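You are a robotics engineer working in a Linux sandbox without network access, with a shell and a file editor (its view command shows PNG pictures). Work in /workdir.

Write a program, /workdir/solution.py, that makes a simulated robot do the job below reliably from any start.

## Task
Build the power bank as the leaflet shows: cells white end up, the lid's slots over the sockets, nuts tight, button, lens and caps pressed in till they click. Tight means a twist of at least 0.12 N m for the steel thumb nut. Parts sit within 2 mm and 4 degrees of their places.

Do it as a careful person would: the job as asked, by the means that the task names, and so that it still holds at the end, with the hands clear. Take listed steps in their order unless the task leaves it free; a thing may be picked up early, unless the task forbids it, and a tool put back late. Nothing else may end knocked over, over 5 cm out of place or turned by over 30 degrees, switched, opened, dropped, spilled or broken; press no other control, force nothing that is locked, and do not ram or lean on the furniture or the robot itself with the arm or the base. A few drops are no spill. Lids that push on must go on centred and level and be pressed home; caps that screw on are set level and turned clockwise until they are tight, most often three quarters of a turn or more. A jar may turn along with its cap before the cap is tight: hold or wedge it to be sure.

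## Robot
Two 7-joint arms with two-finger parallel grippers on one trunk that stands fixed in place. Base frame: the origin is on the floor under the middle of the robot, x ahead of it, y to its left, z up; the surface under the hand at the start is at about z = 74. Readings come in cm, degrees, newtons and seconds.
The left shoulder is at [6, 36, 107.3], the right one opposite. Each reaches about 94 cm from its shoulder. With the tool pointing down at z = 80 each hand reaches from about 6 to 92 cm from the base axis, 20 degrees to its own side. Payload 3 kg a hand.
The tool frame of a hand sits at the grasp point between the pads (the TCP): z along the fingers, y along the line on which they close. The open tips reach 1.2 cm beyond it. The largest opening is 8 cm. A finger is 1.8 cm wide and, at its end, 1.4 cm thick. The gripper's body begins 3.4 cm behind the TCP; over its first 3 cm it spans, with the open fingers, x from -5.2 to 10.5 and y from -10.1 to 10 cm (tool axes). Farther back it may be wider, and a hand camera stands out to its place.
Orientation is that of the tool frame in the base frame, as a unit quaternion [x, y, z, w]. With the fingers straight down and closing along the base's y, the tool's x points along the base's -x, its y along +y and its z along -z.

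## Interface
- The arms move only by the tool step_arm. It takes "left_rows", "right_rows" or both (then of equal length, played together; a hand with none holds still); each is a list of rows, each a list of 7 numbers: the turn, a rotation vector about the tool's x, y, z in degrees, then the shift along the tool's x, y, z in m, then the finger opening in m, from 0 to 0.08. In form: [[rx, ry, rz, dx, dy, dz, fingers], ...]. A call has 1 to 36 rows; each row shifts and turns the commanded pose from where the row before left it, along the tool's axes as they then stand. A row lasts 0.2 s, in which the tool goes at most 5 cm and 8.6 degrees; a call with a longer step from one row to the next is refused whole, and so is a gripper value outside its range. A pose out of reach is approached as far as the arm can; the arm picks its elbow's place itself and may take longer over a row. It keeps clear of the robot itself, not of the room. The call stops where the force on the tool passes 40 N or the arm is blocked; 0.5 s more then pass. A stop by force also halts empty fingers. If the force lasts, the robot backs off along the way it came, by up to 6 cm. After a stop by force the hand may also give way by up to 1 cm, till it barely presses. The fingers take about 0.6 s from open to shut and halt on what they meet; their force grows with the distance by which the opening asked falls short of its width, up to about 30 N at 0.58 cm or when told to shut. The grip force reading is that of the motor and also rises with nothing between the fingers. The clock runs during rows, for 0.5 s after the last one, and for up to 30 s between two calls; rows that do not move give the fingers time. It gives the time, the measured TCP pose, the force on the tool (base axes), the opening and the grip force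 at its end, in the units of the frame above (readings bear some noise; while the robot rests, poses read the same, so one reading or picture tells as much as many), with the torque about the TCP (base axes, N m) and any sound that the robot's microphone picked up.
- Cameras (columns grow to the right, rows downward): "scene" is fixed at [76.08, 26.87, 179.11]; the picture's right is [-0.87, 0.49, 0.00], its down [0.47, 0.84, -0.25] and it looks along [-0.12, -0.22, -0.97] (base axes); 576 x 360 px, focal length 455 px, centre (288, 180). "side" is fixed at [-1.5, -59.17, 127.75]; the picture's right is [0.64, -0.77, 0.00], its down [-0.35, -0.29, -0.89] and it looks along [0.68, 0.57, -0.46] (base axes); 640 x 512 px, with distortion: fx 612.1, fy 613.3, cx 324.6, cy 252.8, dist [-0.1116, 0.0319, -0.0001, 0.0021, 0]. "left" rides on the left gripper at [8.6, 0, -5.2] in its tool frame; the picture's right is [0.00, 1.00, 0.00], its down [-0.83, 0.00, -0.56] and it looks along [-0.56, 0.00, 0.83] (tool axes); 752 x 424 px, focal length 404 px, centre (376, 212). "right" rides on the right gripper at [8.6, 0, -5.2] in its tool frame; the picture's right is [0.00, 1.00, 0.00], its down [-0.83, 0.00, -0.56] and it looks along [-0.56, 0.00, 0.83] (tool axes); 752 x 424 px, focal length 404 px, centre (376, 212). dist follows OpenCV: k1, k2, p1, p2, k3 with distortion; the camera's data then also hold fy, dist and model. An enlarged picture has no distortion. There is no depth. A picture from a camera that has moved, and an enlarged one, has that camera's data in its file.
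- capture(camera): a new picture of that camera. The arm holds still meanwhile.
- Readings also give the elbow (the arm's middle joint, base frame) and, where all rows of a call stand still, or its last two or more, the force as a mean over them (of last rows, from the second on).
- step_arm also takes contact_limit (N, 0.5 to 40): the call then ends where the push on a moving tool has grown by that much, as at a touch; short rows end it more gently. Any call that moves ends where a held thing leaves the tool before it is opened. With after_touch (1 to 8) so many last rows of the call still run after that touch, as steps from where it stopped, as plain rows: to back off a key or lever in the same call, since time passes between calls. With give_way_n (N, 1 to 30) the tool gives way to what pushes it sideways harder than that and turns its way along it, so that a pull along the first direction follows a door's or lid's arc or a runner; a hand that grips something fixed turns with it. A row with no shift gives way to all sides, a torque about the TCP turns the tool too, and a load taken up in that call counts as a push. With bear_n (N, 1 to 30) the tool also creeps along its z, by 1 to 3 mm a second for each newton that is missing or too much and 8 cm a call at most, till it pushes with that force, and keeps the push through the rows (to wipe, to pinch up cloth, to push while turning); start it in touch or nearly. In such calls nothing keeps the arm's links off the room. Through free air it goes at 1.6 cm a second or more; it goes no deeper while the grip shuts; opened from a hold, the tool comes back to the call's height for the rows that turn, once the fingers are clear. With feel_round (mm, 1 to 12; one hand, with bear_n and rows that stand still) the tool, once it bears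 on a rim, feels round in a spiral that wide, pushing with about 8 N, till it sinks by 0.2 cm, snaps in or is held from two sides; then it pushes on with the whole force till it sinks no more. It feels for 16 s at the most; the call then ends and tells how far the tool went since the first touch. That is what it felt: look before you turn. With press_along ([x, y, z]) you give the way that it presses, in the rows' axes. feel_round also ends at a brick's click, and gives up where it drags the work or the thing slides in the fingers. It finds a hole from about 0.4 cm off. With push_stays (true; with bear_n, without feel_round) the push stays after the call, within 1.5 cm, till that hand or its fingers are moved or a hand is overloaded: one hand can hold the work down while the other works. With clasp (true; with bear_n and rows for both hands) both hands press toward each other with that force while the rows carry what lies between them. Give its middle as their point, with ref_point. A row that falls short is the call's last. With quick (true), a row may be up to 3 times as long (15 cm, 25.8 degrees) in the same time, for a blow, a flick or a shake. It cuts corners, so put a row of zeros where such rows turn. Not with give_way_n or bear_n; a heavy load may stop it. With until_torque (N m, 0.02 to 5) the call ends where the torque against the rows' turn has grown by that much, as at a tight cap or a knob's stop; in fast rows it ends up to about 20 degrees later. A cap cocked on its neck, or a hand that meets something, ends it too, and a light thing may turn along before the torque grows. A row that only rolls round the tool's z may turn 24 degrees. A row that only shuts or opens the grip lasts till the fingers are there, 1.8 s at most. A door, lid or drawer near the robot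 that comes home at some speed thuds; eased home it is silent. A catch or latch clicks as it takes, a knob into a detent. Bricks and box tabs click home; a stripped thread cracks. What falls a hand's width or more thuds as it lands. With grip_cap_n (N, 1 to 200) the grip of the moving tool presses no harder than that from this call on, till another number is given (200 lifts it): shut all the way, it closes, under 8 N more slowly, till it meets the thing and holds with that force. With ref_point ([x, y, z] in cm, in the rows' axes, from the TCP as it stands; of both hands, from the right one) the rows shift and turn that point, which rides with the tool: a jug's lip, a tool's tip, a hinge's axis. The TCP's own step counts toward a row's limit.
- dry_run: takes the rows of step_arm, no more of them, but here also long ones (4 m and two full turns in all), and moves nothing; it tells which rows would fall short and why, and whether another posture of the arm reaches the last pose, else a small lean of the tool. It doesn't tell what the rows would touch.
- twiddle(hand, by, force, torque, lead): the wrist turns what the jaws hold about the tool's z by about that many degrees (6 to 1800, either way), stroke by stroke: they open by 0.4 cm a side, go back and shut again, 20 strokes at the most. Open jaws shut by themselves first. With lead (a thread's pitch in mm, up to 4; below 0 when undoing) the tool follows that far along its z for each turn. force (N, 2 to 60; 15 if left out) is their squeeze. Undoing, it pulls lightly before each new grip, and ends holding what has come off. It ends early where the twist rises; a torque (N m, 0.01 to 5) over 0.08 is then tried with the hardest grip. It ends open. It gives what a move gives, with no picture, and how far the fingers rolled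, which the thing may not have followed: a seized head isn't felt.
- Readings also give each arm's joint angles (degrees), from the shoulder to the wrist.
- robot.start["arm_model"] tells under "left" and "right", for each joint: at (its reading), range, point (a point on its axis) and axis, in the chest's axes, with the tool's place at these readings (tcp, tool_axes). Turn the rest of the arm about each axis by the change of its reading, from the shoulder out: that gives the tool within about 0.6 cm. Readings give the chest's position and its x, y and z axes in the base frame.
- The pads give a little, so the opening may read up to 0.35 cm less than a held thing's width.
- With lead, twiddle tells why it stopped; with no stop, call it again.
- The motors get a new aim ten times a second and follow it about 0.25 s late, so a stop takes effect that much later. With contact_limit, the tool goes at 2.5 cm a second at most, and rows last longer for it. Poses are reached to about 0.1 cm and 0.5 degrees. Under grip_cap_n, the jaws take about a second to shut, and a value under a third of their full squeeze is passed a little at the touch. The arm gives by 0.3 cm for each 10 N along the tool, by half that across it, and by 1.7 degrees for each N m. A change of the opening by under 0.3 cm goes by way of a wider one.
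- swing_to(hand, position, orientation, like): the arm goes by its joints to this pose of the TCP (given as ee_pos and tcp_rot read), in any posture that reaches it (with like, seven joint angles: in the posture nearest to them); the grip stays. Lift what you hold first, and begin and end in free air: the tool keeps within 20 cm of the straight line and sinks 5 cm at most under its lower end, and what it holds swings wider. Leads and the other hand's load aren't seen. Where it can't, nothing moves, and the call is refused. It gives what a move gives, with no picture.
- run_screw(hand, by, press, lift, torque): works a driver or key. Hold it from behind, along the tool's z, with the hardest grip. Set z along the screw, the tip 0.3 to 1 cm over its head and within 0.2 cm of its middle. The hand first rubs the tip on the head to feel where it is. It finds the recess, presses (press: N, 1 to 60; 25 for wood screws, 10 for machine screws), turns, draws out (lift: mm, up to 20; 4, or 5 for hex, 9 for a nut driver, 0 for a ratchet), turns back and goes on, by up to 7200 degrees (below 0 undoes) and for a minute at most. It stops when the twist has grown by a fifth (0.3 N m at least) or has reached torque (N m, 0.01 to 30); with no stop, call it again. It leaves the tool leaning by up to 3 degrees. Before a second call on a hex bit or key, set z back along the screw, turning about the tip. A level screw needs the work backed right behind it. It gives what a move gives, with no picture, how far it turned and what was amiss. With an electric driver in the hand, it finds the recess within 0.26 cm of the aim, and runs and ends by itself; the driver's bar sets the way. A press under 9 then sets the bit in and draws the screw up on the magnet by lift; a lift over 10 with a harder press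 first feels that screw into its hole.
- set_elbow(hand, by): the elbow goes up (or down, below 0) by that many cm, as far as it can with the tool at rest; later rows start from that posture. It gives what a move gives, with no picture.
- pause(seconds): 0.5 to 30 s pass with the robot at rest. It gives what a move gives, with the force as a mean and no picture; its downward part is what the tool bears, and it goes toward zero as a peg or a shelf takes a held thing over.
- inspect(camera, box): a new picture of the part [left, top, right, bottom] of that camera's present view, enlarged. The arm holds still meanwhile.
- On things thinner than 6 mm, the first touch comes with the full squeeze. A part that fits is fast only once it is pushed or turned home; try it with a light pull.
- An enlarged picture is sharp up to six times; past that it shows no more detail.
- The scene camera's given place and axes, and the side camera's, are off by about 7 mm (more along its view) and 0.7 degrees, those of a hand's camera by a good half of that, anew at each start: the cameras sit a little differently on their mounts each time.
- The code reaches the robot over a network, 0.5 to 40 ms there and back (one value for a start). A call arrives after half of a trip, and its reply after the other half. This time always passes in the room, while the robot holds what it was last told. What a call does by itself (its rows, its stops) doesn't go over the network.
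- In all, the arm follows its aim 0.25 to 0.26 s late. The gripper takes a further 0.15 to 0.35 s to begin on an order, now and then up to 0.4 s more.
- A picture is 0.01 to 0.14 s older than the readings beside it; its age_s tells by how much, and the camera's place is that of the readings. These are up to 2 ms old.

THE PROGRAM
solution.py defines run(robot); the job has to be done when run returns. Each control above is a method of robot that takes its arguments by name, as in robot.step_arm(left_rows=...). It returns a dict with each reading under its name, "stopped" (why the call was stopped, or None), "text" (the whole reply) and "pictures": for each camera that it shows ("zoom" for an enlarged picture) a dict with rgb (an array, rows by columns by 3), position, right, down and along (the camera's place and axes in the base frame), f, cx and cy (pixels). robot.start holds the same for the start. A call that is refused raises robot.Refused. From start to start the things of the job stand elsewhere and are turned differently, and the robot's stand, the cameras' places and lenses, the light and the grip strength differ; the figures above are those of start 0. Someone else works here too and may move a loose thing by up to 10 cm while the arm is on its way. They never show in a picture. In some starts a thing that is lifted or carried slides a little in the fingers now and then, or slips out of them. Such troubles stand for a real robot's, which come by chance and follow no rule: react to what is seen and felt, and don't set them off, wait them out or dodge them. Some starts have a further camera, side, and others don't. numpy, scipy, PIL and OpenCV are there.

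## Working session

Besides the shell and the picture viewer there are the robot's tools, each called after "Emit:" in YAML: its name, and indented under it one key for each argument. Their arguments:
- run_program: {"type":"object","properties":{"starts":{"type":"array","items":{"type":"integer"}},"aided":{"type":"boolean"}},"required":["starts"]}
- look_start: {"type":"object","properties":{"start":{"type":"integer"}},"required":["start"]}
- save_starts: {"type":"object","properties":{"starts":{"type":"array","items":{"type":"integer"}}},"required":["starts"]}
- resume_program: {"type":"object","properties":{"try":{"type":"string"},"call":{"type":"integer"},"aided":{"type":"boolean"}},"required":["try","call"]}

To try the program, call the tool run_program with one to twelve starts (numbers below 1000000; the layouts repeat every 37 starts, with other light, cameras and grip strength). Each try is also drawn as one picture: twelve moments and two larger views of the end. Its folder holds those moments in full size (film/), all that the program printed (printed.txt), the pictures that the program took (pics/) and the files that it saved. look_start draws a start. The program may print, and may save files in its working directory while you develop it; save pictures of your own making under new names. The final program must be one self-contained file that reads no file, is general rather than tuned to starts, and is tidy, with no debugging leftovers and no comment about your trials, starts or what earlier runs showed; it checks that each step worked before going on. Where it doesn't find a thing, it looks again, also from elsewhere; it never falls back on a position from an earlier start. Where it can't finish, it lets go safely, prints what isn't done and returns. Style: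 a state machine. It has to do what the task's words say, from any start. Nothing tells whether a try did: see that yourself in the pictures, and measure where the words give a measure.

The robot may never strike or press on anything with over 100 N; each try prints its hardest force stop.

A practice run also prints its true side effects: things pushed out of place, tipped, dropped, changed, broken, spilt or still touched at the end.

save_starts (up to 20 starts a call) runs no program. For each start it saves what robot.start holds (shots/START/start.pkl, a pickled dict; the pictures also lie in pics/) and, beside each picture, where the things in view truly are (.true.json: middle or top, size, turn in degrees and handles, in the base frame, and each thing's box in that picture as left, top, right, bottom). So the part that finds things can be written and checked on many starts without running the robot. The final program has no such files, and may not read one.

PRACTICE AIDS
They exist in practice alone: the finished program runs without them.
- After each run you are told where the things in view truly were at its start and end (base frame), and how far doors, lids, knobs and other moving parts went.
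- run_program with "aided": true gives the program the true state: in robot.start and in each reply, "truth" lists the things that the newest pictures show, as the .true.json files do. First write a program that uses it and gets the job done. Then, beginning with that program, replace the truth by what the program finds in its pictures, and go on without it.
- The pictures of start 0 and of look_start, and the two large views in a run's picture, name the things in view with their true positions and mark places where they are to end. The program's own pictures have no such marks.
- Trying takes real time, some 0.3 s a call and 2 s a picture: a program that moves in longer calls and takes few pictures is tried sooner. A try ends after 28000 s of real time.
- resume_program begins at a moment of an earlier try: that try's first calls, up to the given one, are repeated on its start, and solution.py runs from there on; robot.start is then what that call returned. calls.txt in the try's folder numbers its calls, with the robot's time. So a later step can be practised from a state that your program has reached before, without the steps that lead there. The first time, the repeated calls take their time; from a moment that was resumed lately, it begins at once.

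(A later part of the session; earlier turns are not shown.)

```bash
cd /workdir; cat src/f_kinds.py
```

```text
# ----------------------------------------------------------------------------------------------
# The kinds of part: how each looks, how it can lie and how it can be held
# ----------------------------------------------------------------------------------------------

UPRIGHT, INVERTED, ON_SIDE, KEELED, ON_END = np.eye(4), turn(EX, 180), turn(EX, 90), turn(EX, 56), turn(EY, 90)
SLIGHT_TILTS = (0, 7, -7, 15, -15)
TILTS = (*SLIGHT_TILTS, 28, -28, 40, -40)
STEEP_TILTS = (56, -56, 72, -72, 90, -90)


@dataclass(eq=False)
class Hold:
    grip: np.ndarray        # the tool's pose in the part's frame
    width: float
    cost: float
    seats: bool             # whether the part may be put in its place from this hold


def holds(tips, width, tilt=0, spin=0, cost=0.0, seats=False):
    """The fingertips' middle at a point, closing along y (before the spin), tilted from straight down.

    There are two such holds, with the camera on either side.
    """
    grip = turn(EZ, spin) @ shift(*tips) @ turn(EY, -tilt) @ DOWN @ shift(0, 0, -FINGER_TIP)
    return [Hold(grip @ turn(EZ, roll), width, cost, seats) for roll in (0, 180)]


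def from_above(lowest, width, tilts=(0,), along=0.0, cost=0.0, seats=(0,), spin=0):
    """Holds in which the fingers reach down to a height. Tilted pads are set so that their lower corner grips."""
    found = []
    for tilt in tilts:
        angle = abs(tilt)
        corner = FINGER_HALF_WIDTH * math.cos(math.radians(angle))
        forward = min(0.015 * angle, corner) if angle <= 45 else corner + 0.45 * (angle - 45) / 45
        found += holds((along + math.copysign(forward, tilt), 0, lowest + FINGER_HALF_WIDTH * math.sin(math.radians(angle))),
                       width, tilt, spin, cost + min(angle, 45) / 25 + abs(along) / 4, tilt in seats)
    return found


def from_below(highest, width, tilts=(0,), along=0.0, cost=0.0, spin=0):
    return [Hold(INVERTED @ hold.grip, width, hold.cost, False)
            for hold in from_above(-highest, width, tilts, along, cost, spin=spin)]


def by_the_neck(length, width, cost=0.0, spin=0):
    """Holds on the narrow lower end of a nut or a plug."""
    return [hold for tilts, along in ((TILTS + STEEP_TILTS, 0), ((0,), 0.35), ((0,), -0.35))
            for hold in from_below(length - 0.06, width, tilts, along, cost + abs(along) / 2, spin)]


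def by_the_head(lowest, width, seats=TILTS, cost=0.0, spin=0):
    return [hold for tilts, along in ((TILTS + STEEP_TILTS, 0), ((0,), 0.35), ((0,), -0.35))
            for hold in from_above(lowest, width, tilts, along, cost + abs(along), seats, spin)]


@dataclass(eq=False)
class Kind:
    name: str
    shape: Shape
    count: int
    colour: tuple           # Lab
    colour_spread: tuple
    symmetry: int           # the least turn about its z after which it is the same
    rests: list             # the ways in which it can lie
    parks: list             # those in which it stays when it is put down
    holds: list

    @property
    def middle(self):
        return self.shape.ball[0]

    @cached_property
    def size(self):
        return float(np.ptp(self.shape.skin, axis=0).max())

    @property
    def small(self):
        return self.size < 2

    @cached_property
    def turns(self):
        return [turn(EZ, angle) for angle in range(0, 360, self.symmetry)]

    @cached_property
    def odd_rests(self):
        """The ways in which it may lie when it leans on something."""
        if self.small:
            axes = [EX] if self.symmetry == ROUND else [EX, EY]
            return [turn(axis, angle) for axis in axes for angle in (18, 38, 72, 108, 125, 143, 162)]
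        return [turn(EY if abs(rest[2, 2]) > 0.99 else EX, pitch) @ rest for rest in self.rests for pitch in (10, 18)] + [ON_SIDE]

    def yaws(self, rest, step):
        """The headings in which it looks different when it lies that way."""
        period = self.symmetry if abs(rest[2, 2]) > 0.999 else 360
        return np.linspace(0, period, max(1, round(period / step)) if period > ROUND else 1, endpoint=False)

    def resting(self, rest, x, y, level, yaw=0.0):
        """The pose in which it lies that way on a level, with its middle over x and y."""
        pose = rest @ shift(*-self.middle)
        return flat(x, y, level - apply(pose, self.shape.skin)[:, 2].min(), yaw) @ pose

    def likeness(self, colours):
        return np.exp(-0.5 * (((colours - np.float32(self.colour)) / np.float32(self.colour_spread)) ** 2).sum(-1))


ROUND = 15
BOTH_WAYS, ALL_WAYS = [UPRIGHT, INVERTED], [UPRIGHT, INVERTED, ON_SIDE, KEELED]
CELL = Kind("cell", cell_shape(), 8, (50, -30, 18), (25, 10, 10), ROUND, [UPRIGHT, ON_SIDE], [UPRIGHT],
            from_above(4.8, 1.82, (*TILTS, 50, -50), seats=SLIGHT_TILTS) + from_above(5.35, 1.82, cost=0.8)
            + [hold for z in (1.0, 2.2, 3.2, 4.6) for slant in (0, 15, -15, 30, -30)
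               for hold in holds((0.78 - FINGER_HALF_WIDTH * math.sin(math.radians(abs(slant))), 0, z), 1.82, 90 + slant,
                                 cost=1.0 + abs(z - 3) / 5)])
CHARGER = Kind("charging board", charger_shape(), 1, (31, 10, -29), (18, 7, 10), 360, [UPRIGHT], [],
               from_above(5.28, 0.15))
BAR = Kind("contact bar", bar_shape(), 2, (41, 42, 23), (18, 10, 9), 180, BOTH_WAYS, BOTH_WAYS,
           [hold for along in (0, 1.2, -1.2, 2.3, -2.3, 3.2, -3.2) for tilts in [(0, 14, -14, 28, -28)]
            for hold in from_above(0.15, 2.2, tilts, along) + from_below(0.72, 2.2, tilts, along)
            + from_above(0.35, 2.2, along=along, cost=0.3)])
SOCKET_BOARD = Kind("socket board", socket_board_shape(), 1, (36, -24, 11), (12, 7, 7), 360, BOTH_WAYS, [],
                    from_above(-0.6, 5.0) + from_above(0.3, 3.0, (0, 15, -15), cost=1.5, spin=90)
                    + [hold for along in (2.3, -2.3) for hold in from_below(0.6, 5.0, (0, 15, -15), along)])
SLEEVE = Kind("sleeve", sleeve_shape(), 1, (30, 0, -19), (18, 6, 8), 180, [UPRIGHT, ON_SIDE], [UPRIGHT],
              from_above(5.6, 5.97, TILTS, seats=SLIGHT_TILTS)
              + [hold for wall, spin in ((2.9, 0), (4.7, 90)) for tilt in TILTS
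                 for hold in holds((0, wall, 6.2), 0.2, tilt, spin, 1.5 + abs(tilt) / 25)])
LID = Kind("lid", lid_shape(), 1, (58, 0, -4), (12, 4, 4), 360, BOTH_WAYS, BOTH_WAYS,
           from_above(-0.4, 6.0) + [hold for along in (0, 2.2, -2.2) for hold in
                                    from_above(0.12, 6.0, (0, 15, -15), along, 0.6) + from_below(0.58, 6.0, along=along)])
NUT = Kind("nut", nut_shape(), 2, (72, 0, 0), (30, 5, 5), ROUND, ALL_WAYS, BOTH_WAYS,
           from_above(0.2, 1.8, TILTS) + from_above(0.55, 1.8, cost=0.3) + by_the_head(0.55, 1.8, (), 0.5)
           + by_the_neck(0.416, 1.2))
BUTTON = Kind("button", plug_shape(0.346, 0.647, 1.35, 0.6), 1, (45, 33, 42), (20, 10, 12), ROUND, ALL_WAYS, [INVERTED],
              by_the_head(0.69, 1.3) + by_the_neck(0.59, 0.69))
LENS = Kind("lens", plug_shape(0.498, 0.8, 1.5, 0.57), 1, (75, -1, 7), (22, 5, 5), ROUND, ALL_WAYS, BOTH_WAYS,
            by_the_head(0.69, 1.6) + by_the_neck(0.59, 1.0))
CAP = Kind("cap", cap_shape(), 2, (16, 0, 0), (12, 7, 7), 180, [*ALL_WAYS, ON_END], BOTH_WAYS,
           by_the_head(0.72, 0.97) + by_the_head(0.72, 1.58, cost=0.6, spin=90)
           + by_the_neck(0.65, 0.45) + by_the_neck(0.65, 1.22, 0.3, 90))
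KINDS = [CELL, CHARGER, BAR, SOCKET_BOARD, SLEEVE, LID, NUT, BUTTON, LENS, CAP]


@dataclass(eq=False)
class Part:
    kind: Kind
    pose: np.ndarray
    score: float = 0.0          # the share of its edges that were seen
    evidence: float = 0.0       # how many more of them than chance would give
    sure: bool = False          # whether it is known well enough to be gripped
    doomed: bool = None         # whether the finished bank would leave no room to grip it, once that is worked out

    @property
    def body(self):
        return self.kind.shape, self.pose

    @property
    def middle(self):
        return apply(self.pose, self.kind.middle)

    @property
    def skin(self):
        return apply(self.pose, self.kind.shape.skin)

    def hidden(self, eye, things):
        """The share of it that these things hide from an eye."""
        points = self.skin[::1 + len(self.kind.shape.skin) // 40]
        return 1 - in_sight(points + 0.25 * EZ, eye, things, 0.2).mean()
```

```bash
cd /workdir; cat src/g_finding.py src/h_room.py
```

```text
# ----------------------------------------------------------------------------------------------
# Finding things in pictures
# ----------------------------------------------------------------------------------------------

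BASE, TRAY, RACK, LEAFLET = base_shape(), tray_shape(), rack_shape(), leaflet_shape()
LEAST_MERIT = 0.2
STANDING = [1, 1, 0.02, 0.05, 0.05, 5]       # the spread of a pose that is free only on its level


def showing(views, shape, pose, screens=(), most=6):
    """The views that show most of a shape."""
    points = apply(pose, shape.points[::3])
    shares = [view.shows(points, screens=screens).mean() for view in views]
    return [views[k] for k in np.argsort(shares)[::-1][:most] if shares[k] > max(0.05, 0.3 * max(shares))]


def find_furniture(wide_views, views, shape, yaws, screens=(), last_seen=None):
    """The pose of a large thing that stands on the table, or None."""
    def fitted(guess):
        near = showing(views, shape, guess)
        pose = fit_pose(near, shape, guess, STANDING, 0.6, screens) if near else guess
        return (support(near, shape, pose, screens, 0.1) if near else 0.0), pose

    found = [(0.35, None)] + ([] if last_seen is None else [fitted(last_seen)])
    if found[-1][0] < 0.55:
        found += map(fitted, sweep(wide_views, shape, [flat(68, -5, TABLE, yaw) for yaw in yaws], (35, 52), 0.5, 5))
    return max(found, key=lambda pair: pair[0])[1]


def top_of(things, points):
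    """The height of the highest of the things over each point, or the table's."""
    tops = np.full(len(points), TABLE)
    for shape, pose in things:
        for normals, offsets in shape.solids:
            normals = normals @ pose[:3, :3].T
            room = offsets + normals @ pose[:3, 3] - points[:, :2] @ normals[:, :2].T
            heights = room / np.where(np.abs(normals[:, 2]) < 1e-6, 1e-6, normals[:, 2])
            up = normals[:, 2] > -1e-6
            top = heights[:, up].min(1)
            tops = np.where(top >= heights[:, ~up].max(1), np.maximum(tops, top), tops)
    return tops


def colour_match(views, part, screens=()):
    """How far the pictures have the part's colour at its place, and not all round it."""
    kind, points = part.kind, part.skin[::1 + len(part.kind.shape.skin) // 150]
    inside, around = [np.zeros(1)], [np.zeros(1)]
    for view in views:
        if (shown := view.shows(points, screens=screens)).any():
            middle, pixels = view.project(part.middle), view.project(points)
            inside.append(kind.likeness(view.colours(middle + 0.8 * (pixels[shown] - middle))[0]))
            rim = cv2.convexHull(np.float32(pixels))[:, 0] - middle
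            rim *= 1 + 0.7 * view.scale(part.middle) / np.linalg.norm(rim, axis=1, keepdims=True)
            around.append(kind.likeness(view.colours(middle + rim)[0]))
    spill = np.concatenate(around).mean() * (kind.likeness(TABLE_LAB) < 0.1)
    inside = np.sort(np.concatenate(inside))
    return max(float(inside[len(inside) // 2:].mean() - 1.5 * spill), 0.0)


def fit_part(views, kind, guess, reach_cm, screens, lean=0.0):
    """Fits a part that is free on its level, and may lean by about so many degrees."""
    pose = fit_pose(views, kind.shape, guess, [0.5, 0.5, 0.02 + 0.04 * lean, 0.1 + lean, 0.1 + lean, 10], reach_cm,
                    screens, about=shift(*apply(guess, kind.middle)))
    hits = edge_hits(views, kind.shape, pose, screens, 0.04)
    return Part(kind, pose, hits.sum() / max(len(hits), 20), float((hits - 0.45).sum()))


def fit_near(views, kind, point, radius, levels, screens, step, thorough, hunch=None):
    """The way in which a part of this kind lies near a point, as far as the views bear it out."""
    def fits(rests, levels, step, lean, count):
        turn_step = float(np.clip(math.degrees(4 * step / kind.size), 7.5, 20 - lean))
        for rest in rests:
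            poses = [kind.resting(rest, *point[:2], level, yaw) for level in levels for yaw in kind.yaws(rest, turn_step)]
            for guess in sweep(views, kind.shape, poses, radius, step, count):
                yield fit_part(views, kind, guess, (1.3 + 0.15 * lean) * step, screens, lean)

    best = max(fits(kind.rests, levels, step, 0, 2), key=lambda part: part.evidence)
    if thorough and best.score < 0.8:
        askew = max([*(fit_part(views, kind, pose, 2 * step, screens, 6) for pose in (best.pose, hunch) if pose is not None),
                     *fits(kind.rests, levels[:1], max(step, 0.1), 4, 7 if kind.small else 2),
                     *fits(kind.odd_rests, levels[:1], max(step, 0.1), 6, 2)], key=lambda part: part.evidence)
        if askew.evidence > best.evidence and askew.score > best.score + 0.08:
            return askew
    return best


def seeds(view, taken, kind, ground):
    """Points where a picture has something unexplained of this kind's colour, as (worth, point)."""
    scale = view.f / (view.eye[2] - TABLE)
    likeness = kind.likeness(view.colours()) * ~taken[::2, ::2]
    if kind.small:
        edges = cv2.magnitude(*cv2.split(view.edge_field(1))[:2]) * ~taken
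        for shape, pose in ground:
            for pixel in np.round(view.project(apply(pose, shape.points))).astype(int).tolist():
                cv2.circle(edges, pixel, round(0.62 * shape.spacing * scale), 0, -1)
        likeness = likeness * cv2.GaussianBlur(cv2.pyrDown(edges), (0, 0), 0.12 * scale)
    likeness = cv2.GaussianBlur(np.float32(likeness), (0, 0), min(0.3 * kind.size, 0.6) * scale / 2)
    rows, columns = np.nonzero((likeness == cv2.dilate(likeness, np.ones((7, 7)))) & (likeness > 0.02))
    for pixel, worth in zip(2.0 * np.c_[columns, rows], likeness[rows, columns]):
        point = view.on_level(pixel, TABLE + kind.middle[2])
        if within_reach(point):
            yield worth, view.on_level(pixel, top_of(ground, point[None])[0] + kind.middle[2])


def within_reach(point):
    return math.hypot(point[0] - 6, abs(point[1]) - 36) < 92 and abs(point[1]) < 68 and point[0] > 34


def crowded(part, others):
    """Whether a part's middle lies in or right beside one of the others."""
    return any(other.kind.shape.holds_any(apply(inverse(other.pose), part.middle[None]), 0.5) for other in others)


def lookalikes(kind):
    return (NUT, LENS) if kind in (NUT, LENS) else (kind,)


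class Bench:
    """What stands and lies on the table."""

    def __init__(self, base):
        self.base = base
        self.furniture = {}         # the pose of each large thing's shape
        self.built = []
        self.loose = []
        self.doubtful = []          # likenesses of parts that were passed over for better ones
        self.strangers = []         # what the hands have met since the last survey, as (shape, pose)

    def ground(self):
        """What parts may lie on."""
        return [(shape, pose) for shape, pose in self.furniture.items() if shape is not LEAFLET]

    def fixed(self):
        return [(BASE, self.base), *self.furniture.items(), *(part.body for part in self.built)]

    def things(self, but=None):
        return self.fixed() + self.strangers + [part.body for part in self.loose if part is not but]

    def missing(self, kind):
        return kind.count - sum(part.kind is kind for part in self.built + self.loose)

    def levels(self, point, radius):
        """The heights of what a part near this point may be lying on."""
        around = point + radius * np.array([[0, 0, 0], *(turn(EZ, angle)[:3, 0] for angle in range(0, 360, 30))])
        return np.unique(top_of([*self.ground(), (BASE, self.base)], around).round(2))[:2]

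    def homes(self):
        """The places that tray and rack hold ready, as (kind, pose)."""
        tray, rack = self.furniture.get(TRAY), self.furniture.get(RACK)
        homes = [] if rack is None else [(CELL, rack @ shift(x, y, 0.4)) for x, y in RACK_HOLES]
        if tray is not None:
            homes += [(CHARGER, tray @ shift(-7.5, 8.5, 0.4) @ turn(EX, lean)) for lean in (-3.3, 3.3)]
            homes += [(SOCKET_BOARD, tray @ shift(-7.5, 0, 2.16)), (LID, tray @ shift(6.5, 7, 2.16))]
        return homes

    def adopt(self, candidates):
        """Takes the best candidates that are still wanted and not in the place of another part."""
        for part in sorted(candidates, key=lambda part: (not part.sure, -part.score)):
            if part.score > LEAST_MERIT and self.missing(part.kind) > 0 and not crowded(part, self.loose + self.built):
                part.sure |= not part.kind.small and part.kind is not BAR and part.pose[2, 2] > 0.995 and part.score > 0.45
                self.loose.append(part)
            elif part.score > LEAST_MERIT:
                part.sure = False
                self.doubtful.append(part)

    def suspect(self):
        """The thing to have a close look at next, if there is one."""
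        known = self.built + [part for part in self.loose if part.sure]
        unsure = [part for part in self.loose if not part.sure]
        spare = [part for part in self.doubtful if any(map(self.missing, lookalikes(part.kind))) and not crowded(part, known)]
        return max(unsure or spare, key=lambda part: part.score, default=None)

    def replace(self, suspect, part):
        """Takes note of what a close look has shown in a suspect's place: a part, or None."""
        def others(parts):
            return [other for other in parts if other.kind not in lookalikes(suspect.kind)
                    or distance(other.middle, suspect.middle) > 0.8]

        parts, self.loose, self.doubtful = others(self.loose), [], others(self.doubtful)
        self.adopt(parts + ([part] if part else []))

    def rated(self, views, part):
        part.score *= math.sqrt(colour_match(views, part, self.things()))
        return part

    def confirmed(self, views, part):
        """The part as these views show it near the pose it is thought to have."""
        near = showing(views, part.kind.shape, part.pose, self.fixed(), 4)
        if not near:
            return Part(part.kind, part.pose)
        seen = fit_part(near, part.kind, part.pose, 0.25, self.fixed())
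        seen = seen if part.kind is CHARGER else self.rated(near, seen)
        if part.sure and distance(seen.middle, part.middle) < 0.15:
            seen.pose, seen.sure = part.pose, True
        return seen

    def take_stock(self, wide_views, views):
        """Finds all that is on the table in the pictures of a survey."""
        furniture, known = self.furniture, [part for part in self.loose if part.sure]
        self.furniture, self.loose, self.doubtful, self.strangers = {}, [], [], []
        for shape, yaws in ((LEAFLET, np.arange(-125, -54, 2.5)), (TRAY, np.arange(-135, -44, 2.5)),
                            (RACK, np.arange(-180, 0, 6))):
            if (pose := find_furniture(wide_views, views, shape, yaws, self.fixed(), furniture.get(shape))) is not None:
                self.furniture[shape] = pose
        for view in wide_views + views:
            view.balance(self.fixed())
        for expected in (known, [Part(kind, pose) for kind, pose in self.homes()]):
            seen = [self.confirmed(views, part) for part in expected if self.missing(part.kind)]
            self.adopt(part for part in seen if part.score > 1.75 * LEAST_MERIT)
        for group in ([SLEEVE, SOCKET_BOARD, CHARGER, LID], [CELL, BAR], [NUT, BUTTON, LENS, CAP]):
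            self.adopt(self.candidates(views, wide_views if SLEEVE in group else views, list(filter(self.missing, group))))

    def candidates(self, views, seed_views, kinds):
        """Fits parts of these kinds wherever the seed views have their colour."""
        solid = [thing for thing in self.things() if thing[0] not in (TRAY, RACK)]
        peaks = {kind: [] for kind in kinds}
        for view in seed_views if kinds else []:
            taken = view.cover(solid, 0.15) | ~view.open
            for kind in kinds:
                peaks[kind] += seeds(view, taken, kind, self.ground())
        for kind in kinds:
            tried = []
            for _, point in sorted(peaks[kind], key=lambda peak: -peak[0]):
                if len(tried) < self.missing(kind) + 5 and all(distance(point[:2], other) > min(0.6 * kind.size, 3) for other in tried):
                    tried.append(point[:2])
                    upright = kind.resting(UPRIGHT, *point[:2], point[2] - kind.middle[2])
                    levels = self.levels(point, 0.45 * kind.size + 0.2)
                    if near := showing(views, kind.shape, upright, self.fixed(), 4):
                        yield self.rated(near, fit_near(near, kind, point, 0.45 * kind.size + 0.2, levels, self.things(),
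                                                        0.1 if kind.small else 0.25, len(levels) > 1 and kind is BAR))
# ----------------------------------------------------------------------------------------------
# Room for the hands. Nothing on the table overhangs, so a map of heights tells where a hand fits,
# and a hand that fits can come and go straight from above.
# ----------------------------------------------------------------------------------------------

class Relief:
    def __init__(self, things, centre, radius, pitch):
        self.pitch, self.count = pitch, round(2 * radius / pitch)
        self.corner = np.asarray(centre[:2], float) - radius
        heights = np.zeros((self.count, self.count), np.float32)
        for shape, pose in things:
            if distance(apply(pose, shape.ball[0])[:2], centre[:2]) < 1.5 * radius + shape.ball[1]:
                for solid, corners in zip(shape.solids, shape.corners):
                    self.add(heights, solid, apply(pose, corners), pose)
        self.widened = {0: heights}

    def add(self, heights, solid, corners, pose):
        outline = cv2.convexHull(np.round((corners[:, :2] - self.corner) / self.pitch * 16).astype(np.int32))
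        low = np.clip(outline.min((0, 1)) // 16 - 1, 0, self.count)
        high = np.clip(outline.max((0, 1)) // 16 + 2, 0, self.count)
        if (high > low).all():
            mask = cv2.fillConvexPoly(np.zeros((high - low)[::-1], np.uint8), outline - np.int32(16 * low), 1, shift=4)
            rows, columns = np.nonzero(mask) + low[::-1, None]
            normals = solid[0] @ pose[:3, :3].T
            up = normals[:, 2] > 0.05
            places = np.c_[columns, rows] * self.pitch + self.corner
            tops = ((solid[1] + normals @ pose[:3, 3])[up] - places @ normals[up, :2].T) / normals[up, 2]
            heights[rows, columns] = np.maximum(heights[rows, columns], np.minimum(tops.min(1), corners[:, 2].max()) - TABLE)

    def intrusion(self, points, margin):
        """How far the points would have to rise to be clear of all that is within the margin of them."""
        cells = round(margin / self.pitch)
        if cells not in self.widened:
            self.widened[cells] = cv2.dilate(self.widened[0],
                                             cv2.getStructuringElement(cv2.MORPH_ELLIPSE, (2 * cells + 1,) * 2))
        index = np.clip((points[..., :2] - self.corner) / self.pitch + 0.5, 0, self.count - 1).astype(int)
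        return (self.widened[cells][index[..., 1], index[..., 0]] + TABLE - points[..., 2]).max(-1)


def table_relief(things):
    return Relief(things, (60, 0), 85, 0.25)


def gripper_shape():
    """The gripper's body, its camera and the wrist, in the tool's frame."""
    shape = Shape().block(0, 0, -10.3, -3.4, 6.6, 20.4).block(-4.2, 0, -9, -4.0, 2.0, 9)
    return shape.block(6.9, 0, -9.5, -3.4, 7.2, 5).barrel(0, 0, -25, -10.3, 5.5)


GRIPPER = gripper_shape()
GRIPPER_POINTS = GRIPPER.skin[np.unique(np.round(GRIPPER.skin / 0.9), axis=0, return_index=True)[1]]
WRIST_BALL = 7.0 * np.array([unit(p) for p in itertools.product((-1, 0, 1), (-1, 0, 1), (-1, -0.4, 0)) if any(p)])


@cache
def finger_points(width, opening):
    """Points on the room that the fingers, which widen from their tips, sweep between two openings (tool's frame)."""
    square = [(a, b) for a in np.linspace(-1, 1, 7) for b in np.linspace(0, 1, 8)]
    rim = [(a, b) for a, b in square if abs(a) == 1 or b in (0, 1)]
    points = np.array([(a * (FINGER_HALF_WIDTH + 0.045 * up),
                        width / 2 + b * ((opening - width) / 2 + min(FINGER_THICKNESS + 0.31 * up, 2.65)), FINGER_TIP - up)
                       for up in np.arange(0, 4.7, 0.33) for a, b in (rim if up else square)])
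    return np.vstack([points, points * [1, -1, 1]])


@cache
def finger_room(width, opening):
    left, right = np.split(finger_points(width, opening), 2)
    return Shape().hull(left).hull(right)


def grippers_clash(link, a, b):
    """Whether two grippers would touch. `link` is b's pose in a's frame; a and b are their (width, opening)."""
    for pose, own, other in ((link, a, b), (inverse(link), b, a)):
        fingers = np.vstack([apply(pose @ shift(0, 0, -back), finger_points(*other)) for back in (0, 1.5)])
        body = apply(pose, GRIPPER_POINTS)
        if (finger_room(*own).holds_any(fingers, 0.05) or GRIPPER.holds_any(np.vstack([fingers, body]), 0.8)
                or finger_room(*own).holds_any(body, 0.8)):
            return True
    return False


def body_points(hand, pose):
    """Points on a hand's gripper and wrist at this pose."""
    return np.vstack([apply(pose, GRIPPER_POINTS), hand.wrist(pose) + WRIST_BALL])
```

```bash
cd /workdir; cat src/i_plan.py
```

```text
# ----------------------------------------------------------------------------------------------
# The leaflet's steps, and the search for the cheapest run of moves that gets a part to its place
# ----------------------------------------------------------------------------------------------

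@dataclass(eq=False)
class Step:
    kind: Kind
    place: tuple        # in the base's frame
    entry: float        # how far over its place the part begins to fit closely
    drop: float         # from how far over its place it may be let go
    stand: float        # how far over its place it may be when it meets something, and still be rightly entered


LID_SEAT = 8.87
STEPS = [
    *(Step(CELL, (k * CELL_PITCH, y, 1.1), 1.5, 1.3, 0.5) for y in (ROW_Y, -ROW_Y) for k in (-1.5, 1.5, -0.5, 0.5)),
    Step(CHARGER, (0, 0, 1.1), 2.05, 1.45, 0.5),
    *(Step(BAR, (0, y, 7.03), 0.8, 0.85, 0.3) for y in (ROW_Y, -ROW_Y)),
    Step(SOCKET_BOARD, (0, 0, 7.89), 2.4, 1.3, 0.5),
    Step(SLEEVE, (0, 0, 1.1), 7.0, 0.1, 0.18),
    Step(LID, (0, 0, LID_SEAT), 1.45, 0.75, 0.3),
    *(Step(NUT, (x, 0, LID_SEAT + 0.72), 0.75, 0.3, 0.64) for x in (-STUD_X, STUD_X)),
    Step(BUTTON, (-1.3, 1.7, 9.13), 0.5, 0.15, 0.36),
    Step(LENS, (1.3, 1.7, 9.03), 0.6, 0.15, 0.4),
    *(Step(CAP, (x, -1.7, 9.1), 0.4, 0.15, 0.24) for x in (-1.3, 1.3)),
]
FITS = [(0.7, 0.35, 0.0), (0.45, 0.15, 0.7), (0.22, 0.08, 2.0)]     # a finger's gap, its margin, and their cost
SHUT = [(0.0, 0.12, 0.0)]
BODY_MARGINS = [(0.75, 0.0), (0.5, 2.0)]                            # the gripper's margin, and its cost
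MAX_TILT, MAX_SLOPE, MAX_LEAN = 52, 20, 10
HAND_OVER_COST, PUT_DOWN_COST, DRAG_COST = 4.0, 3.0, 14.0
MEETING_POINT = np.array([52.0, -2.0, TABLE + 24])


@dataclass(eq=False)
class Held:
    hand: Hand
    kind: Kind
    hold: Hold

    @property
    def part(self):
        return Part(self.kind, self.hand.pose @ inverse(self.hold.grip))


@dataclass(eq=False)
class Move:
    name: str
    cost: float
    hand: Hand
    tool: np.ndarray        # the hand's pose at the moment that matters
    opening: float
    part: Part              # and the part's
    result: object          # a Held, a loose Part, or None when the part is where it was to go
    rise: float = 0.0       # how far over that pose the fingers have to stay
    slide: np.ndarray = None


def hover_over(tool):
    """The pose over this one at which the fingers are above every loose thing."""
    return raised(tool, max(4.0, TABLE + 10.2 - tool[2, 3]))


def leaned_out(hand, tool):
    """The pose turned a little about the fingertips so that the arm reaches it more easily."""
    tips = apply(tool, (0, 0, FINGER_TIP))
    angle = min(2.7 * (hand.stretch(tool) - MAX_STRETCH + 1.2), MAX_LEAN)
    return shift(*tips) @ leaning(tipped(hand.heading(tips), angle)) @ shift(*-tips) @ tool


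class Site:
    """The surroundings of a point on the table."""

    def __init__(self, things, centre, radius=12):
        self.things = things
        self.fine, self.coarse = Relief(things, centre, radius, 0.05), Relief(things, centre, radius + 28, 0.25)

    def stance(self, hand, tool, width, drop=0.0, fits=FITS):
        """The best (cost, opening, rise) with which a hand fits at a pose, or at most `drop` over it. None if it can't."""
        fingers = []
        for gap, margin, cost in fits:
            opening = min(width + 2 * gap, MAX_OPENING)
            rise = max(self.fine.intrusion(apply(tool, finger_points(width, opening)), margin) + 0.1, 0.0)
            fingers += [(cost, opening, rise)] * int(rise <= drop)
            if not rise:
                break
        body = body_points(hand, tool) if fingers else None
        for margin, extra in BODY_MARGINS if fingers else []:
            if (least := self.coarse.intrusion(body, margin) + 0.15) <= drop:
                return min((cost + extra + 2.5 * max(rise, least), opening, max(rise, least)) for cost, opening, rise in fingers)
        return None


def cheapest(moves):
    return min(filter(None, moves), key=lambda move: move.cost, default=None)


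class Planner:
    """Plans for parts of one kind: to a step's place or, with no step, out of the way to a bare patch of the table."""

    def __init__(self, rig, things, kind, barred=(), step=None, place=None):
        self.rig, self.things, self.kind, self.step, self.place = rig, things, kind, step, place
        self.barred = barred        # (hand, pose) that the arms have turned out not to reach
        self.site, self.seat = cache(self.site), cache(self.seat)

    def site(self, part, radius=12):
        """The surroundings of a loose part, or with None those of the step's place."""
        if part is None:
            return Site(self.things, self.place[:3, 3])
        return Site([thing for thing in self.things if thing[1] is not part.pose], part.middle, radius)

    def allowed(self, hand, tool):
        return hand.reaches(tool) and not any(hand is other and distance(tool[:2, 3], pose[:2, 3]) < 2.5
                                              and turn_between(tool, pose) < 22 for other, pose in self.barred)

    def strain(self, hand, tool):
        """How awkward a pose near the table is for a hand, or None if it won't do."""
        tilt, slope = angle_between(tool[:3, 2], -EZ), abs(90 - angle_between(tool[:3, 1], EZ))
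        if tilt > MAX_TILT or slope > MAX_SLOPE or not self.allowed(hand, tool):
            return None
        return tilt / 30 + slope / 10 + 0.25 * max(0.0, hand.stretch(tool) - 66) + abs(hand.roll(tool)) / 200

    def at(self, name, site, hand, hold, part, pose, result, drop=0.0):
        """The move in which a hand has this hold on a part at a pose, or None."""
        tool = pose @ hold.grip
        if tool[2, 2] > -0.5:
            return None
        if name == "pick" and hand.stretch(tool) > MAX_STRETCH - 1.2:
            tool = leaned_out(hand, tool)
        if (strain := self.strain(hand, tool)) is not None and (stance := site.stance(hand, tool, hold.width, drop)):
            return Move(name, strain + stance[0], hand, tool, stance[1], part or Part(self.kind, pose), result, stance[2])
        return None

    def pick(self, part, hand, hold):
        site, held, best = self.site(part), Held(hand, self.kind, hold), None
        moves = filter(None, (self.at("pick", site, hand, hold, part, part.pose @ t, held) for t in self.kind.turns))
        for move in sorted(moves, key=lambda move: move.cost):
            if best is None or move.cost + hold.cost < best.cost:
                move.cost += hold.cost + 3 * part.hidden((hover_over(move.tool) @ hand.mount)[:3, 3], site.things)
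                best = cheapest([best, move])
        return best

    def easy_to_pick(self, part, limit):
        return any((move := self.pick(part, hand, hold)) and move.cost < limit
                   for hold in sorted(self.kind.holds, key=lambda hold: hold.cost) if hold.cost < limit
                   for hand in self.rig.hands)

    def seat(self, hand, hold, target=None):
        if not self.step or not hold.seats:
            return None
        poses = [self.place @ t for t in self.kind.turns] if target is None else [target.pose]
        drop = self.step.drop + (0 if hold in self.kind.holds else 0.25)     # a hold as it turned out gets some leeway
        return cheapest(self.at("seat", self.site(None), hand, hold, None, pose, None, drop) for pose in poses)

    @cached_property
    def free_site(self):
        """The middle of the widest bare patch of table that both hands reach, and its surroundings."""
        relief = table_relief(self.things)
        spots = np.array(list(itertools.product(range(40, 66), range(-26, 22))), float)
        column, row = np.round((spots - relief.corner) / relief.pitch).astype(int).T
        low, tall = (cv2.distanceTransform(np.uint8(relief.widened[0] < height), cv2.DIST_L2, 5)[row, column] * relief.pitch
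                     for height in (0.1, 3.5))
        room = 2 * np.minimum(low, 4.5 + self.kind.size / 2) + np.minimum(tall, 14)
        spot = spots[np.argmax(room - 0.1 * np.linalg.norm(spots - (52, -4), axis=1))]
        return spot, Site(self.things, spot)

    def put_down(self, held, rest):
        spot, site = self.free_site
        steady = any(rest is park for park in self.kind.parks)
        parts = [Part(self.kind, self.kind.resting(rest, *spot, TABLE, yaw), 1.0, sure=steady) for yaw in range(0, 360, 15)]
        move = cheapest(self.at("put_down", site, held.hand, held.hold, part, part.pose, part if self.step else None, 0.15)
                        for part in parts if site.fine.intrusion(part.skin, 1.0) < 0.05)
        if move:
            move.cost += PUT_DOWN_COST + 2 * (not steady)
        return move

    def hand_over(self, held, hold):
        giver, taker = held.hand, self.rig.other(held.hand)
        own, other = ((round(h.width, 2), min(h.width + 1.2, MAX_OPENING)) for h in (held.hold, hold))
        grips = [grip for t in self.kind.turns if (grip := t @ hold.grip)[:3, 2] @ held.hold.grip[:3, 2] < -0.05]
        grips.sort(key=lambda grip: 2 * grip[:3, 2] @ held.hold.grip[:3, 2] - grip[:3, 0] @ held.hold.grip[:3, 0])
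        for grip in grips[:5:2] if len(grips) > 4 else grips:
            if not grippers_clash(inverse(held.hold.grip) @ grip, own, other):
                apart = angle_between(grip[:3, 2], held.hold.grip[:3, 2])
                across = giver.side * (grip[:3, 2] - held.hold.grip[:3, 2])
                level = frame(MEETING_POINT, EY, -EX) @ inverse(frame(self.kind.middle, across, held.hold.grip[:3, 0]))
                moves = []
                for angle in range(0, 360, 15):
                    pose = shift(*MEETING_POINT) @ turn(EY, angle) @ shift(*-MEETING_POINT) @ level
                    tools = [(giver, pose @ held.hold.grip), (taker, pose @ grip)]
                    if all(tool[2, 2] < 0.15 and abs(tool[0, 2]) < 0.6 and abs(hand.roll(tool)) < 130
                           and self.allowed(hand, tool) for hand, tool in tools):
                        cost = sum(abs(tool_yaw(tool)) / 150 + abs(tool[0, 2]) for _, tool in tools) + (180 - apart) / 60
                        moves.append(Move("hand_over", HAND_OVER_COST + hold.cost + cost, taker, pose @ grip, other[1],
                                          Part(self.kind, pose), Held(taker, self.kind, hold)))
                if moves:
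                    return cheapest(moves)
        return None

    def presses(self, site, part):
        """The poses in which a hand can rest its shut fingertips on a part, as (cost, hand, pose, lever), best first."""
        found = []
        leans = [-EZ, *(tipped(heading, tilt) for tilt in (12, 24, 36) for heading in range(0, 360, 45))]
        for direction, yaw in itertools.product(leans, range(0, 360, 45)):
            tool = pointing((0, 0, 0), direction, yaw + (yaw_of(part.pose) if direction[2] == -1 else 0))
            tips = apply(tool, finger_points(0.0, 0.0))
            lowest = tips[tips[:, 2] < tips[:, 2].min() + 0.02].mean(0)
            for along in (0, 1.5, -1.5, 3, -3) if self.kind is BAR else (0,):
                lever = along * part.pose[:3, 0]
                point = np.r_[(part.middle + lever)[:2], top_of([part.body], (part.middle + lever)[None])[0]]
                pose = placed(tool, point - lowest)
                found += [(strain + 0.3 * abs(along), hand, pose, lever) for hand in self.rig.hands
                          if (strain := self.strain(hand, pose)) is not None and site.stance(hand, pose, 0.0, fits=SHUT)]
        return sorted(found, key=lambda press: press[0])

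    def drag(self, part):
        """Slides a flat part under the fingertips, in one or two straight legs, to where it can be gripped."""
        site, skin = self.site(part, 26), part.skin
        presses = self.presses(site, part)
        stuck = max(site.fine.intrusion(skin, 0), 0) + 0.1
        rest = max(self.kind.rests, key=lambda rest: rest[2, :3] @ part.pose[2, :3])
        holds = sorted((hold for hold in self.kind.holds if (rest @ hold.grip)[2, 2] < -0.8), key=lambda hold: hold.cost)
        heading = yaw_of(part.pose @ inverse(rest))

        def legs(start, step, lengths):
            for way in (turn(EZ, heading + angle)[:3, 0] for angle in range(0, 360, step)):
                free = itertools.takewhile(lambda t: site.fine.intrusion(skin + start + t * way, 0) < stuck, np.arange(0.5, 20, 0.5))
                yield from (t * way for t in free if t in lengths)

        @cache
        def ending(x, y):
            end = Part(self.kind, self.kind.resting(rest, part.middle[0] + x, part.middle[1] + y, TABLE, heading), 1.0)
            return site.fine.intrusion(end.skin, 0.7) < 0.05 and any(
                (move := self.at("pick", site, hand, hold, end, end.pose @ t, None)) and move.cost < 2.8
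                for hold in holds[:4 if self.kind.small else 14] for hand in self.rig.hands for t in self.kind.turns[::3]) and end

        firsts = [np.zeros(3), *legs(np.zeros(3), 45, (3, 6, 9))] if presses else []
        ways = [(first, first + second) for first in firsts for second in legs(first, 15, (3, 4.5, 6, 9, 12, 15, 18))]
        for first, whole in sorted(ways, key=lambda way: distance(*way) + np.linalg.norm(way[0]) + 6 * way[0].any()):
            if end := ending(*np.round(whole[:2])):
                slide = first if first.any() else whole
                for cost, hand, tool, _ in sorted(presses[:60], key=lambda press: press[0] - 0.2 * press[3] @ unit(slide)):
                    if all(self.allowed(hand, pose) and site.stance(hand, pose, 0.0, fits=SHUT)
                           for pose in (shift(*(t * slide)) @ tool for t in (1, 0.6, 0.3))):
                        return Move("drag", DRAG_COST + cost, hand, tool, 0.0, part, end, slide=slide)
        return None

    def outlook(self, node):
        """A lower bound of what it still costs to get a part in."""
        if node is None:
            return 0.0
        move = isinstance(node, Held) and self.seat(node.hand, node.hold)
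        return min(move.cost if move else math.inf, self.least + PUT_DOWN_COST * isinstance(node, Held))

    @cached_property
    def least(self):
        move = cheapest(self.seat(hand, hold) for hand in self.rig.hands for hold in self.kind.holds)
        return move.cost if move else 0.0

    def options(self, node):
        """What may follow on a node, as (its least cost, what it leads to, the function that works it out)."""
        if isinstance(node, Held):
            yield 0.0, None, partial(self.seat, node.hand, node.hold)
            for k, rest in enumerate(self.kind.rests):
                yield PUT_DOWN_COST + self.least, k if self.step else None, partial(self.put_down, node, rest)
            for hold in self.kind.holds:
                held = Held(self.rig.other(node.hand), self.kind, hold)
                yield HAND_OVER_COST + hold.cost + self.outlook(held), (held.hand, hold), partial(self.hand_over, node, hold)
        else:
            for hand, hold in itertools.product(self.rig.hands, self.kind.holds):
                yield hold.cost + self.outlook(Held(hand, self.kind, hold)), (hand, hold), partial(self.pick, node, hand, hold)
            if np.ptp(node.skin[:, 2]) < 2.4 and any(pose is node.pose for _, pose in self.things):
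                yield DRAG_COST, node, partial(self.drag, node)

    def route(self, starts):
        """The cheapest moves from one of these nodes (loose parts, or a held one) to the place, or None."""
        queue, reached, order = [], set(), itertools.count()

        def offer(node, spent, moves):
            for bound, key, work_out in self.options(node):
                heapq.heappush(queue, (spent + bound, next(order), spent, moves, key, work_out))

        for start in starts:
            offer(start, 0.0, [])
        while queue:
            _, _, spent, moves, key, work_out = heapq.heappop(queue)
            if key in reached:
                continue
            if work_out is None and key is None:
                return moves
            if work_out is None:
                reached.add(key)
                offer(moves[-1].result, spent, moves)
            elif move := work_out():
                spent += move.cost
                heapq.heappush(queue, (spent + self.outlook(move.result), next(order), spent, [*moves, move], key, None))
        return None


def next_route(rig, bench, steps, datum, held, barred):
    """The moves to make next: those that rescue a part which the growing bank would hem in, else those of the first step."""
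    def planner(kind, without=None):
        things = bench.things(but=without)
        if kind is steps[0].kind:
            return Planner(rig, things, kind, barred, steps[0], datum @ shift(*steps[0].place))
        return Planner(rig, things, kind, barred)

    def route_for(parts):
        kind = parts[0].kind
        if route := planner(kind).route(parts):
            return route
        gaps = {other: min(distance(other.middle, part.middle) for part in parts) for other in bench.loose if other not in parts}
        for other in sorted(gaps, key=gaps.get)[:3]:
            if gaps[other] < 15 and planner(kind, other).route(parts) and (route := planner(other.kind).route([other])):
                return route
        return None

    def doomed(part):
        before = list(itertools.takewhile(lambda step: step.kind is not part.kind, steps))
        if part.doomed is None:
            later = [other.body for other in bench.loose if KINDS.index(other.kind) >= KINDS.index(part.kind)]
            bank = [(step.kind.shape, datum @ shift(*step.place)) for step in before]
            part.doomed = (distance(part.middle[:2], datum[:2, 3]) < 22 and (part.kind.small or part.kind is BAR)
                           and not Planner(rig, bench.fixed() + bank + later, part.kind).easy_to_pick(part, 4.5))
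        return part.doomed and any(not step.kind.small for step in before)

    if held:
        return planner(held.kind).route([held])
    rescues = (route_for([part]) for part in bench.loose if part.sure and doomed(part))
    return next(filter(None, rescues), None) or route_for([part for part in bench.loose if part.kind is steps[0].kind])
```

```bash
cd /workdir; cat src/j_looking.py
```

```text
# ----------------------------------------------------------------------------------------------
# Moving about over the table, and looking at it
# ----------------------------------------------------------------------------------------------

SURVEY_STOPS = [(47, 19, -29), (65, 17, -29), (83, 17, -28)]     # x, and y for the left and the right camera
SURVEY_SHIFTS = [(0, 0), (-8, 7), (-4, -9), (-11, 0)]
CALIBRATION_VIEWS = [(175, 80, 27, 5), (90, 56, 27, 0), (0, 56, 28, 11), (0, 35, 32, 0), (-45, 56, 27, 0)]
CLEAR_HEIGHT = TABLE + 12.5


class Setback(Exception):
    """Something didn't go as planned."""


class Workplace:
    def __init__(self, robot):
        self.rig = Rig(robot)
        self.bench = None
        self.held = None
        self.looks = Counter()      # how often each sort of look was taken, so that the next is from elsewhere

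    def way_to(self, hand, goal):
        """Poses that lead up, across and down to the goal, high enough for the hand and for what it holds."""
        relief = table_relief(self.bench.things() if self.bench else [])
        own = finger_points(0.0, MAX_OPENING)[::5]
        if self.held and self.held.hand is hand:
            own = np.vstack([own, apply(inverse(self.held.hold.grip), self.held.kind.shape.skin)])
        start, end = (placed(pose, (*pose[:2, 3], TABLE)) for pose in (hand.aim, goal))
        height = TABLE
        for pose in [start, *hand.line(start, end, pace=3, degrees=15)]:
            points = np.vstack([body_points(hand, pose), apply(pose, own)])
            height = max(height, TABLE + 2 + relief.intrusion(points, 2), TABLE + CLEAR_HEIGHT - points[:, 2].min())
        return [*(placed(pose, (*pose[:2, 3], max(height, pose[2, 3]))) for pose in (hand.aim, goal)), goal]

    def travel(self, hand, goal, **options):
        loaded = self.held and self.held.hand is hand
        if stopped := hand.move(*self.way_to(hand, goal), rest=2, pace=3 if loaded else 4.8, **options):
            raise Setback(f"the {hand.name} hand was stopped on its way: {stopped}")

    def park(self, hand):
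        home = pointing((42, 40 * hand.side, 108))
        if distance(hand.aim[:3, 3], home[:3, 3]) > 1:
            self.travel(hand, home)

    def photograph_table(self):
        """Pictures of the whole table from above, as (hand, wide view, its four quarters enlarged)."""
        dx, dy = SURVEY_SHIFTS[self.looks["survey"] % len(SURVEY_SHIFTS)]
        self.looks["survey"] += 1
        pictures = []
        for x, *ys in SURVEY_STOPS:
            ways = {}
            for hand, y in zip(self.rig.hands, ys):
                hand.opening = MAX_OPENING
                goal = hand.seeing((x + dx, y + dy, TABLE), 46, tipped(0, 34.3), 180)
                ways[hand] = hand.way(raised(hand.aim, max(0, 110 - hand.aim[2, 3])), goal) + [goal] * 2
            self.rig.play(ways)
            for hand in self.rig.hands:
                size = hand.picture_size
                corners = [size * (a, b) for a in (0, 0.44) for b in (0, 0.44)]
                pictures.append((hand, hand.picture(), [hand.picture(np.r_[c, c + 0.56 * size]) for c in corners]))
        return pictures

    def calibrate_camera(self, hand, base):
        """Finds a camera's true mount from views of the base. Returns the base's pose, or None if they don't agree."""
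        self.park(self.rig.other(hand))
        views, swing = [], 20 * (self.looks[hand] % 3)
        self.looks[hand] += 1
        for azimuth, elevation, away, aside in CALIBRATION_VIEWS:
            yaw = -hand.side * (azimuth - swing * np.sign(azimuth))
            direction = tipped(yaw if elevation < 56 else yaw + 180, abs(56 - elevation))
            hand.move(hand.seeing(apply(base, (0, 0, 3)) + aside * hand.side * EY, away, direction, yaw), rest=2, opening=4)
            views.append(hand.zoom(apply(base, BASE.skin), 1.0))
        fingers = [(hand.picture(np.tile(hand.picture_size, 2) * (0.266, 0.533, 0.734, 1)), finger_edges(hand.width))]
        base, mount = rough_mount(views, BASE, base, hand.mount)
        base, mount = fit_mount(views, fingers, BASE, base, STANDING, mount, 0.2)
        if support(views, BASE, base) < 0.5:
            return None
        hand.mount = mount
        return base

    def viewpoints(self, part):
        """A free hand and two poses from which its camera sees a part well, from different sides."""
        things = self.bench.things(but=part)
        relief, options = table_relief(things), []
        offset = 11 * self.looks["close"] % 30
        self.looks["close"] += 1
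        for hand, lean, yaw in itertools.product(self.rig.hands, (0, 15, 30), range(offset, 360, 30)):
            pose = hand.seeing(part.middle, 24 + 0.2 * lean, tipped(hand.heading(part.middle), lean), yaw)
            pose[2, 3] = max(pose[2, 3], CLEAR_HEIGHT + 1.5)
            if hand.reaches(pose) and relief.intrusion(body_points(hand, pose), 2) < -2:
                eye = (pose @ hand.mount)[:3, 3]
                cost = (part.hidden(eye, things) + 0.004 * abs(angle_between(eye - part.middle, EZ) - 36)
                        + 0.003 * hand.stretch(pose) + 0.0005 * abs(hand.roll(pose)))
                options.append((cost, hand, pose, eye - part.middle))
        if not options:
            return None, []
        _, hand, first, sight = min(options, key=lambda option: option[0])
        second = min((option for option in options if option[1] is hand),
                     key=lambda option: option[0] + 0.02 * abs(angle_between(option[3], sight) - 47))[2]
        return hand, [first, second]

    def close_views(self, part):
        hand, poses = self.viewpoints(part)
        views = []
        for pose in poses:
            self.park(self.rig.other(hand))
            self.travel(hand, pose, opening=MAX_OPENING)
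            views.append(hand.zoom(part.skin, 1.2))
        return views

    def look_in_hand(self, helper=None):
        """Measures how the held part sits in the fingers, with the hand's camera and perhaps the other hand's."""
        held = self.held
        hand, part = held.hand, held.part
        if hand.width < 0.5 * held.hold.width - 0.07:
            raise Setback(f"the {part.kind.name} has left the {hand.name} hand")
        views = [camera.zoom(part.skin, 0.6) for camera in (hand, helper) if camera]
        screens, pads = [(finger_solids(hand.width), hand.pose)], hand.pose @ shift(0, 0, 0.6)
        best = (0.0, part.pose)
        for dx, dz, pitch in SLIDES:
            moved = pads @ shift(dx, 0, dz) @ turn(EY, pitch)
            pose = fit_pose(views, part.kind.shape, moved @ inverse(pads) @ part.pose, [0.15, 0.04, 0.2, 2, 5, 2], 0.25,
                            screens, about=moved)
            best = max(best, (support(views, part.kind.shape, pose, screens), pose), key=lambda pair: pair[0])
            if best[0] > 0.7:
                break
        if best[0] > 0.4:
            grip = inverse(best[1]) @ hand.pose
            coaxial = np.linalg.norm(grip[:2, 3]) < 0.2 and angle_between(grip[:3, 2], -EZ) < 5
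            held.hold = Hold(grip, held.hold.width, held.hold.cost, held.hold.seats and (coaxial or part.kind is not NUT))
        return best[0]


SLIDES = [(0, 0, 0), (0, 0.4, 0), (0, 0, 8), (0, 0, -8), (0.4, 0, 0), (-0.4, 0, 0), (0, -0.4, 0), (0, 0, 18), (0, 0, -18),
          (0, 0.8, 0)]
```

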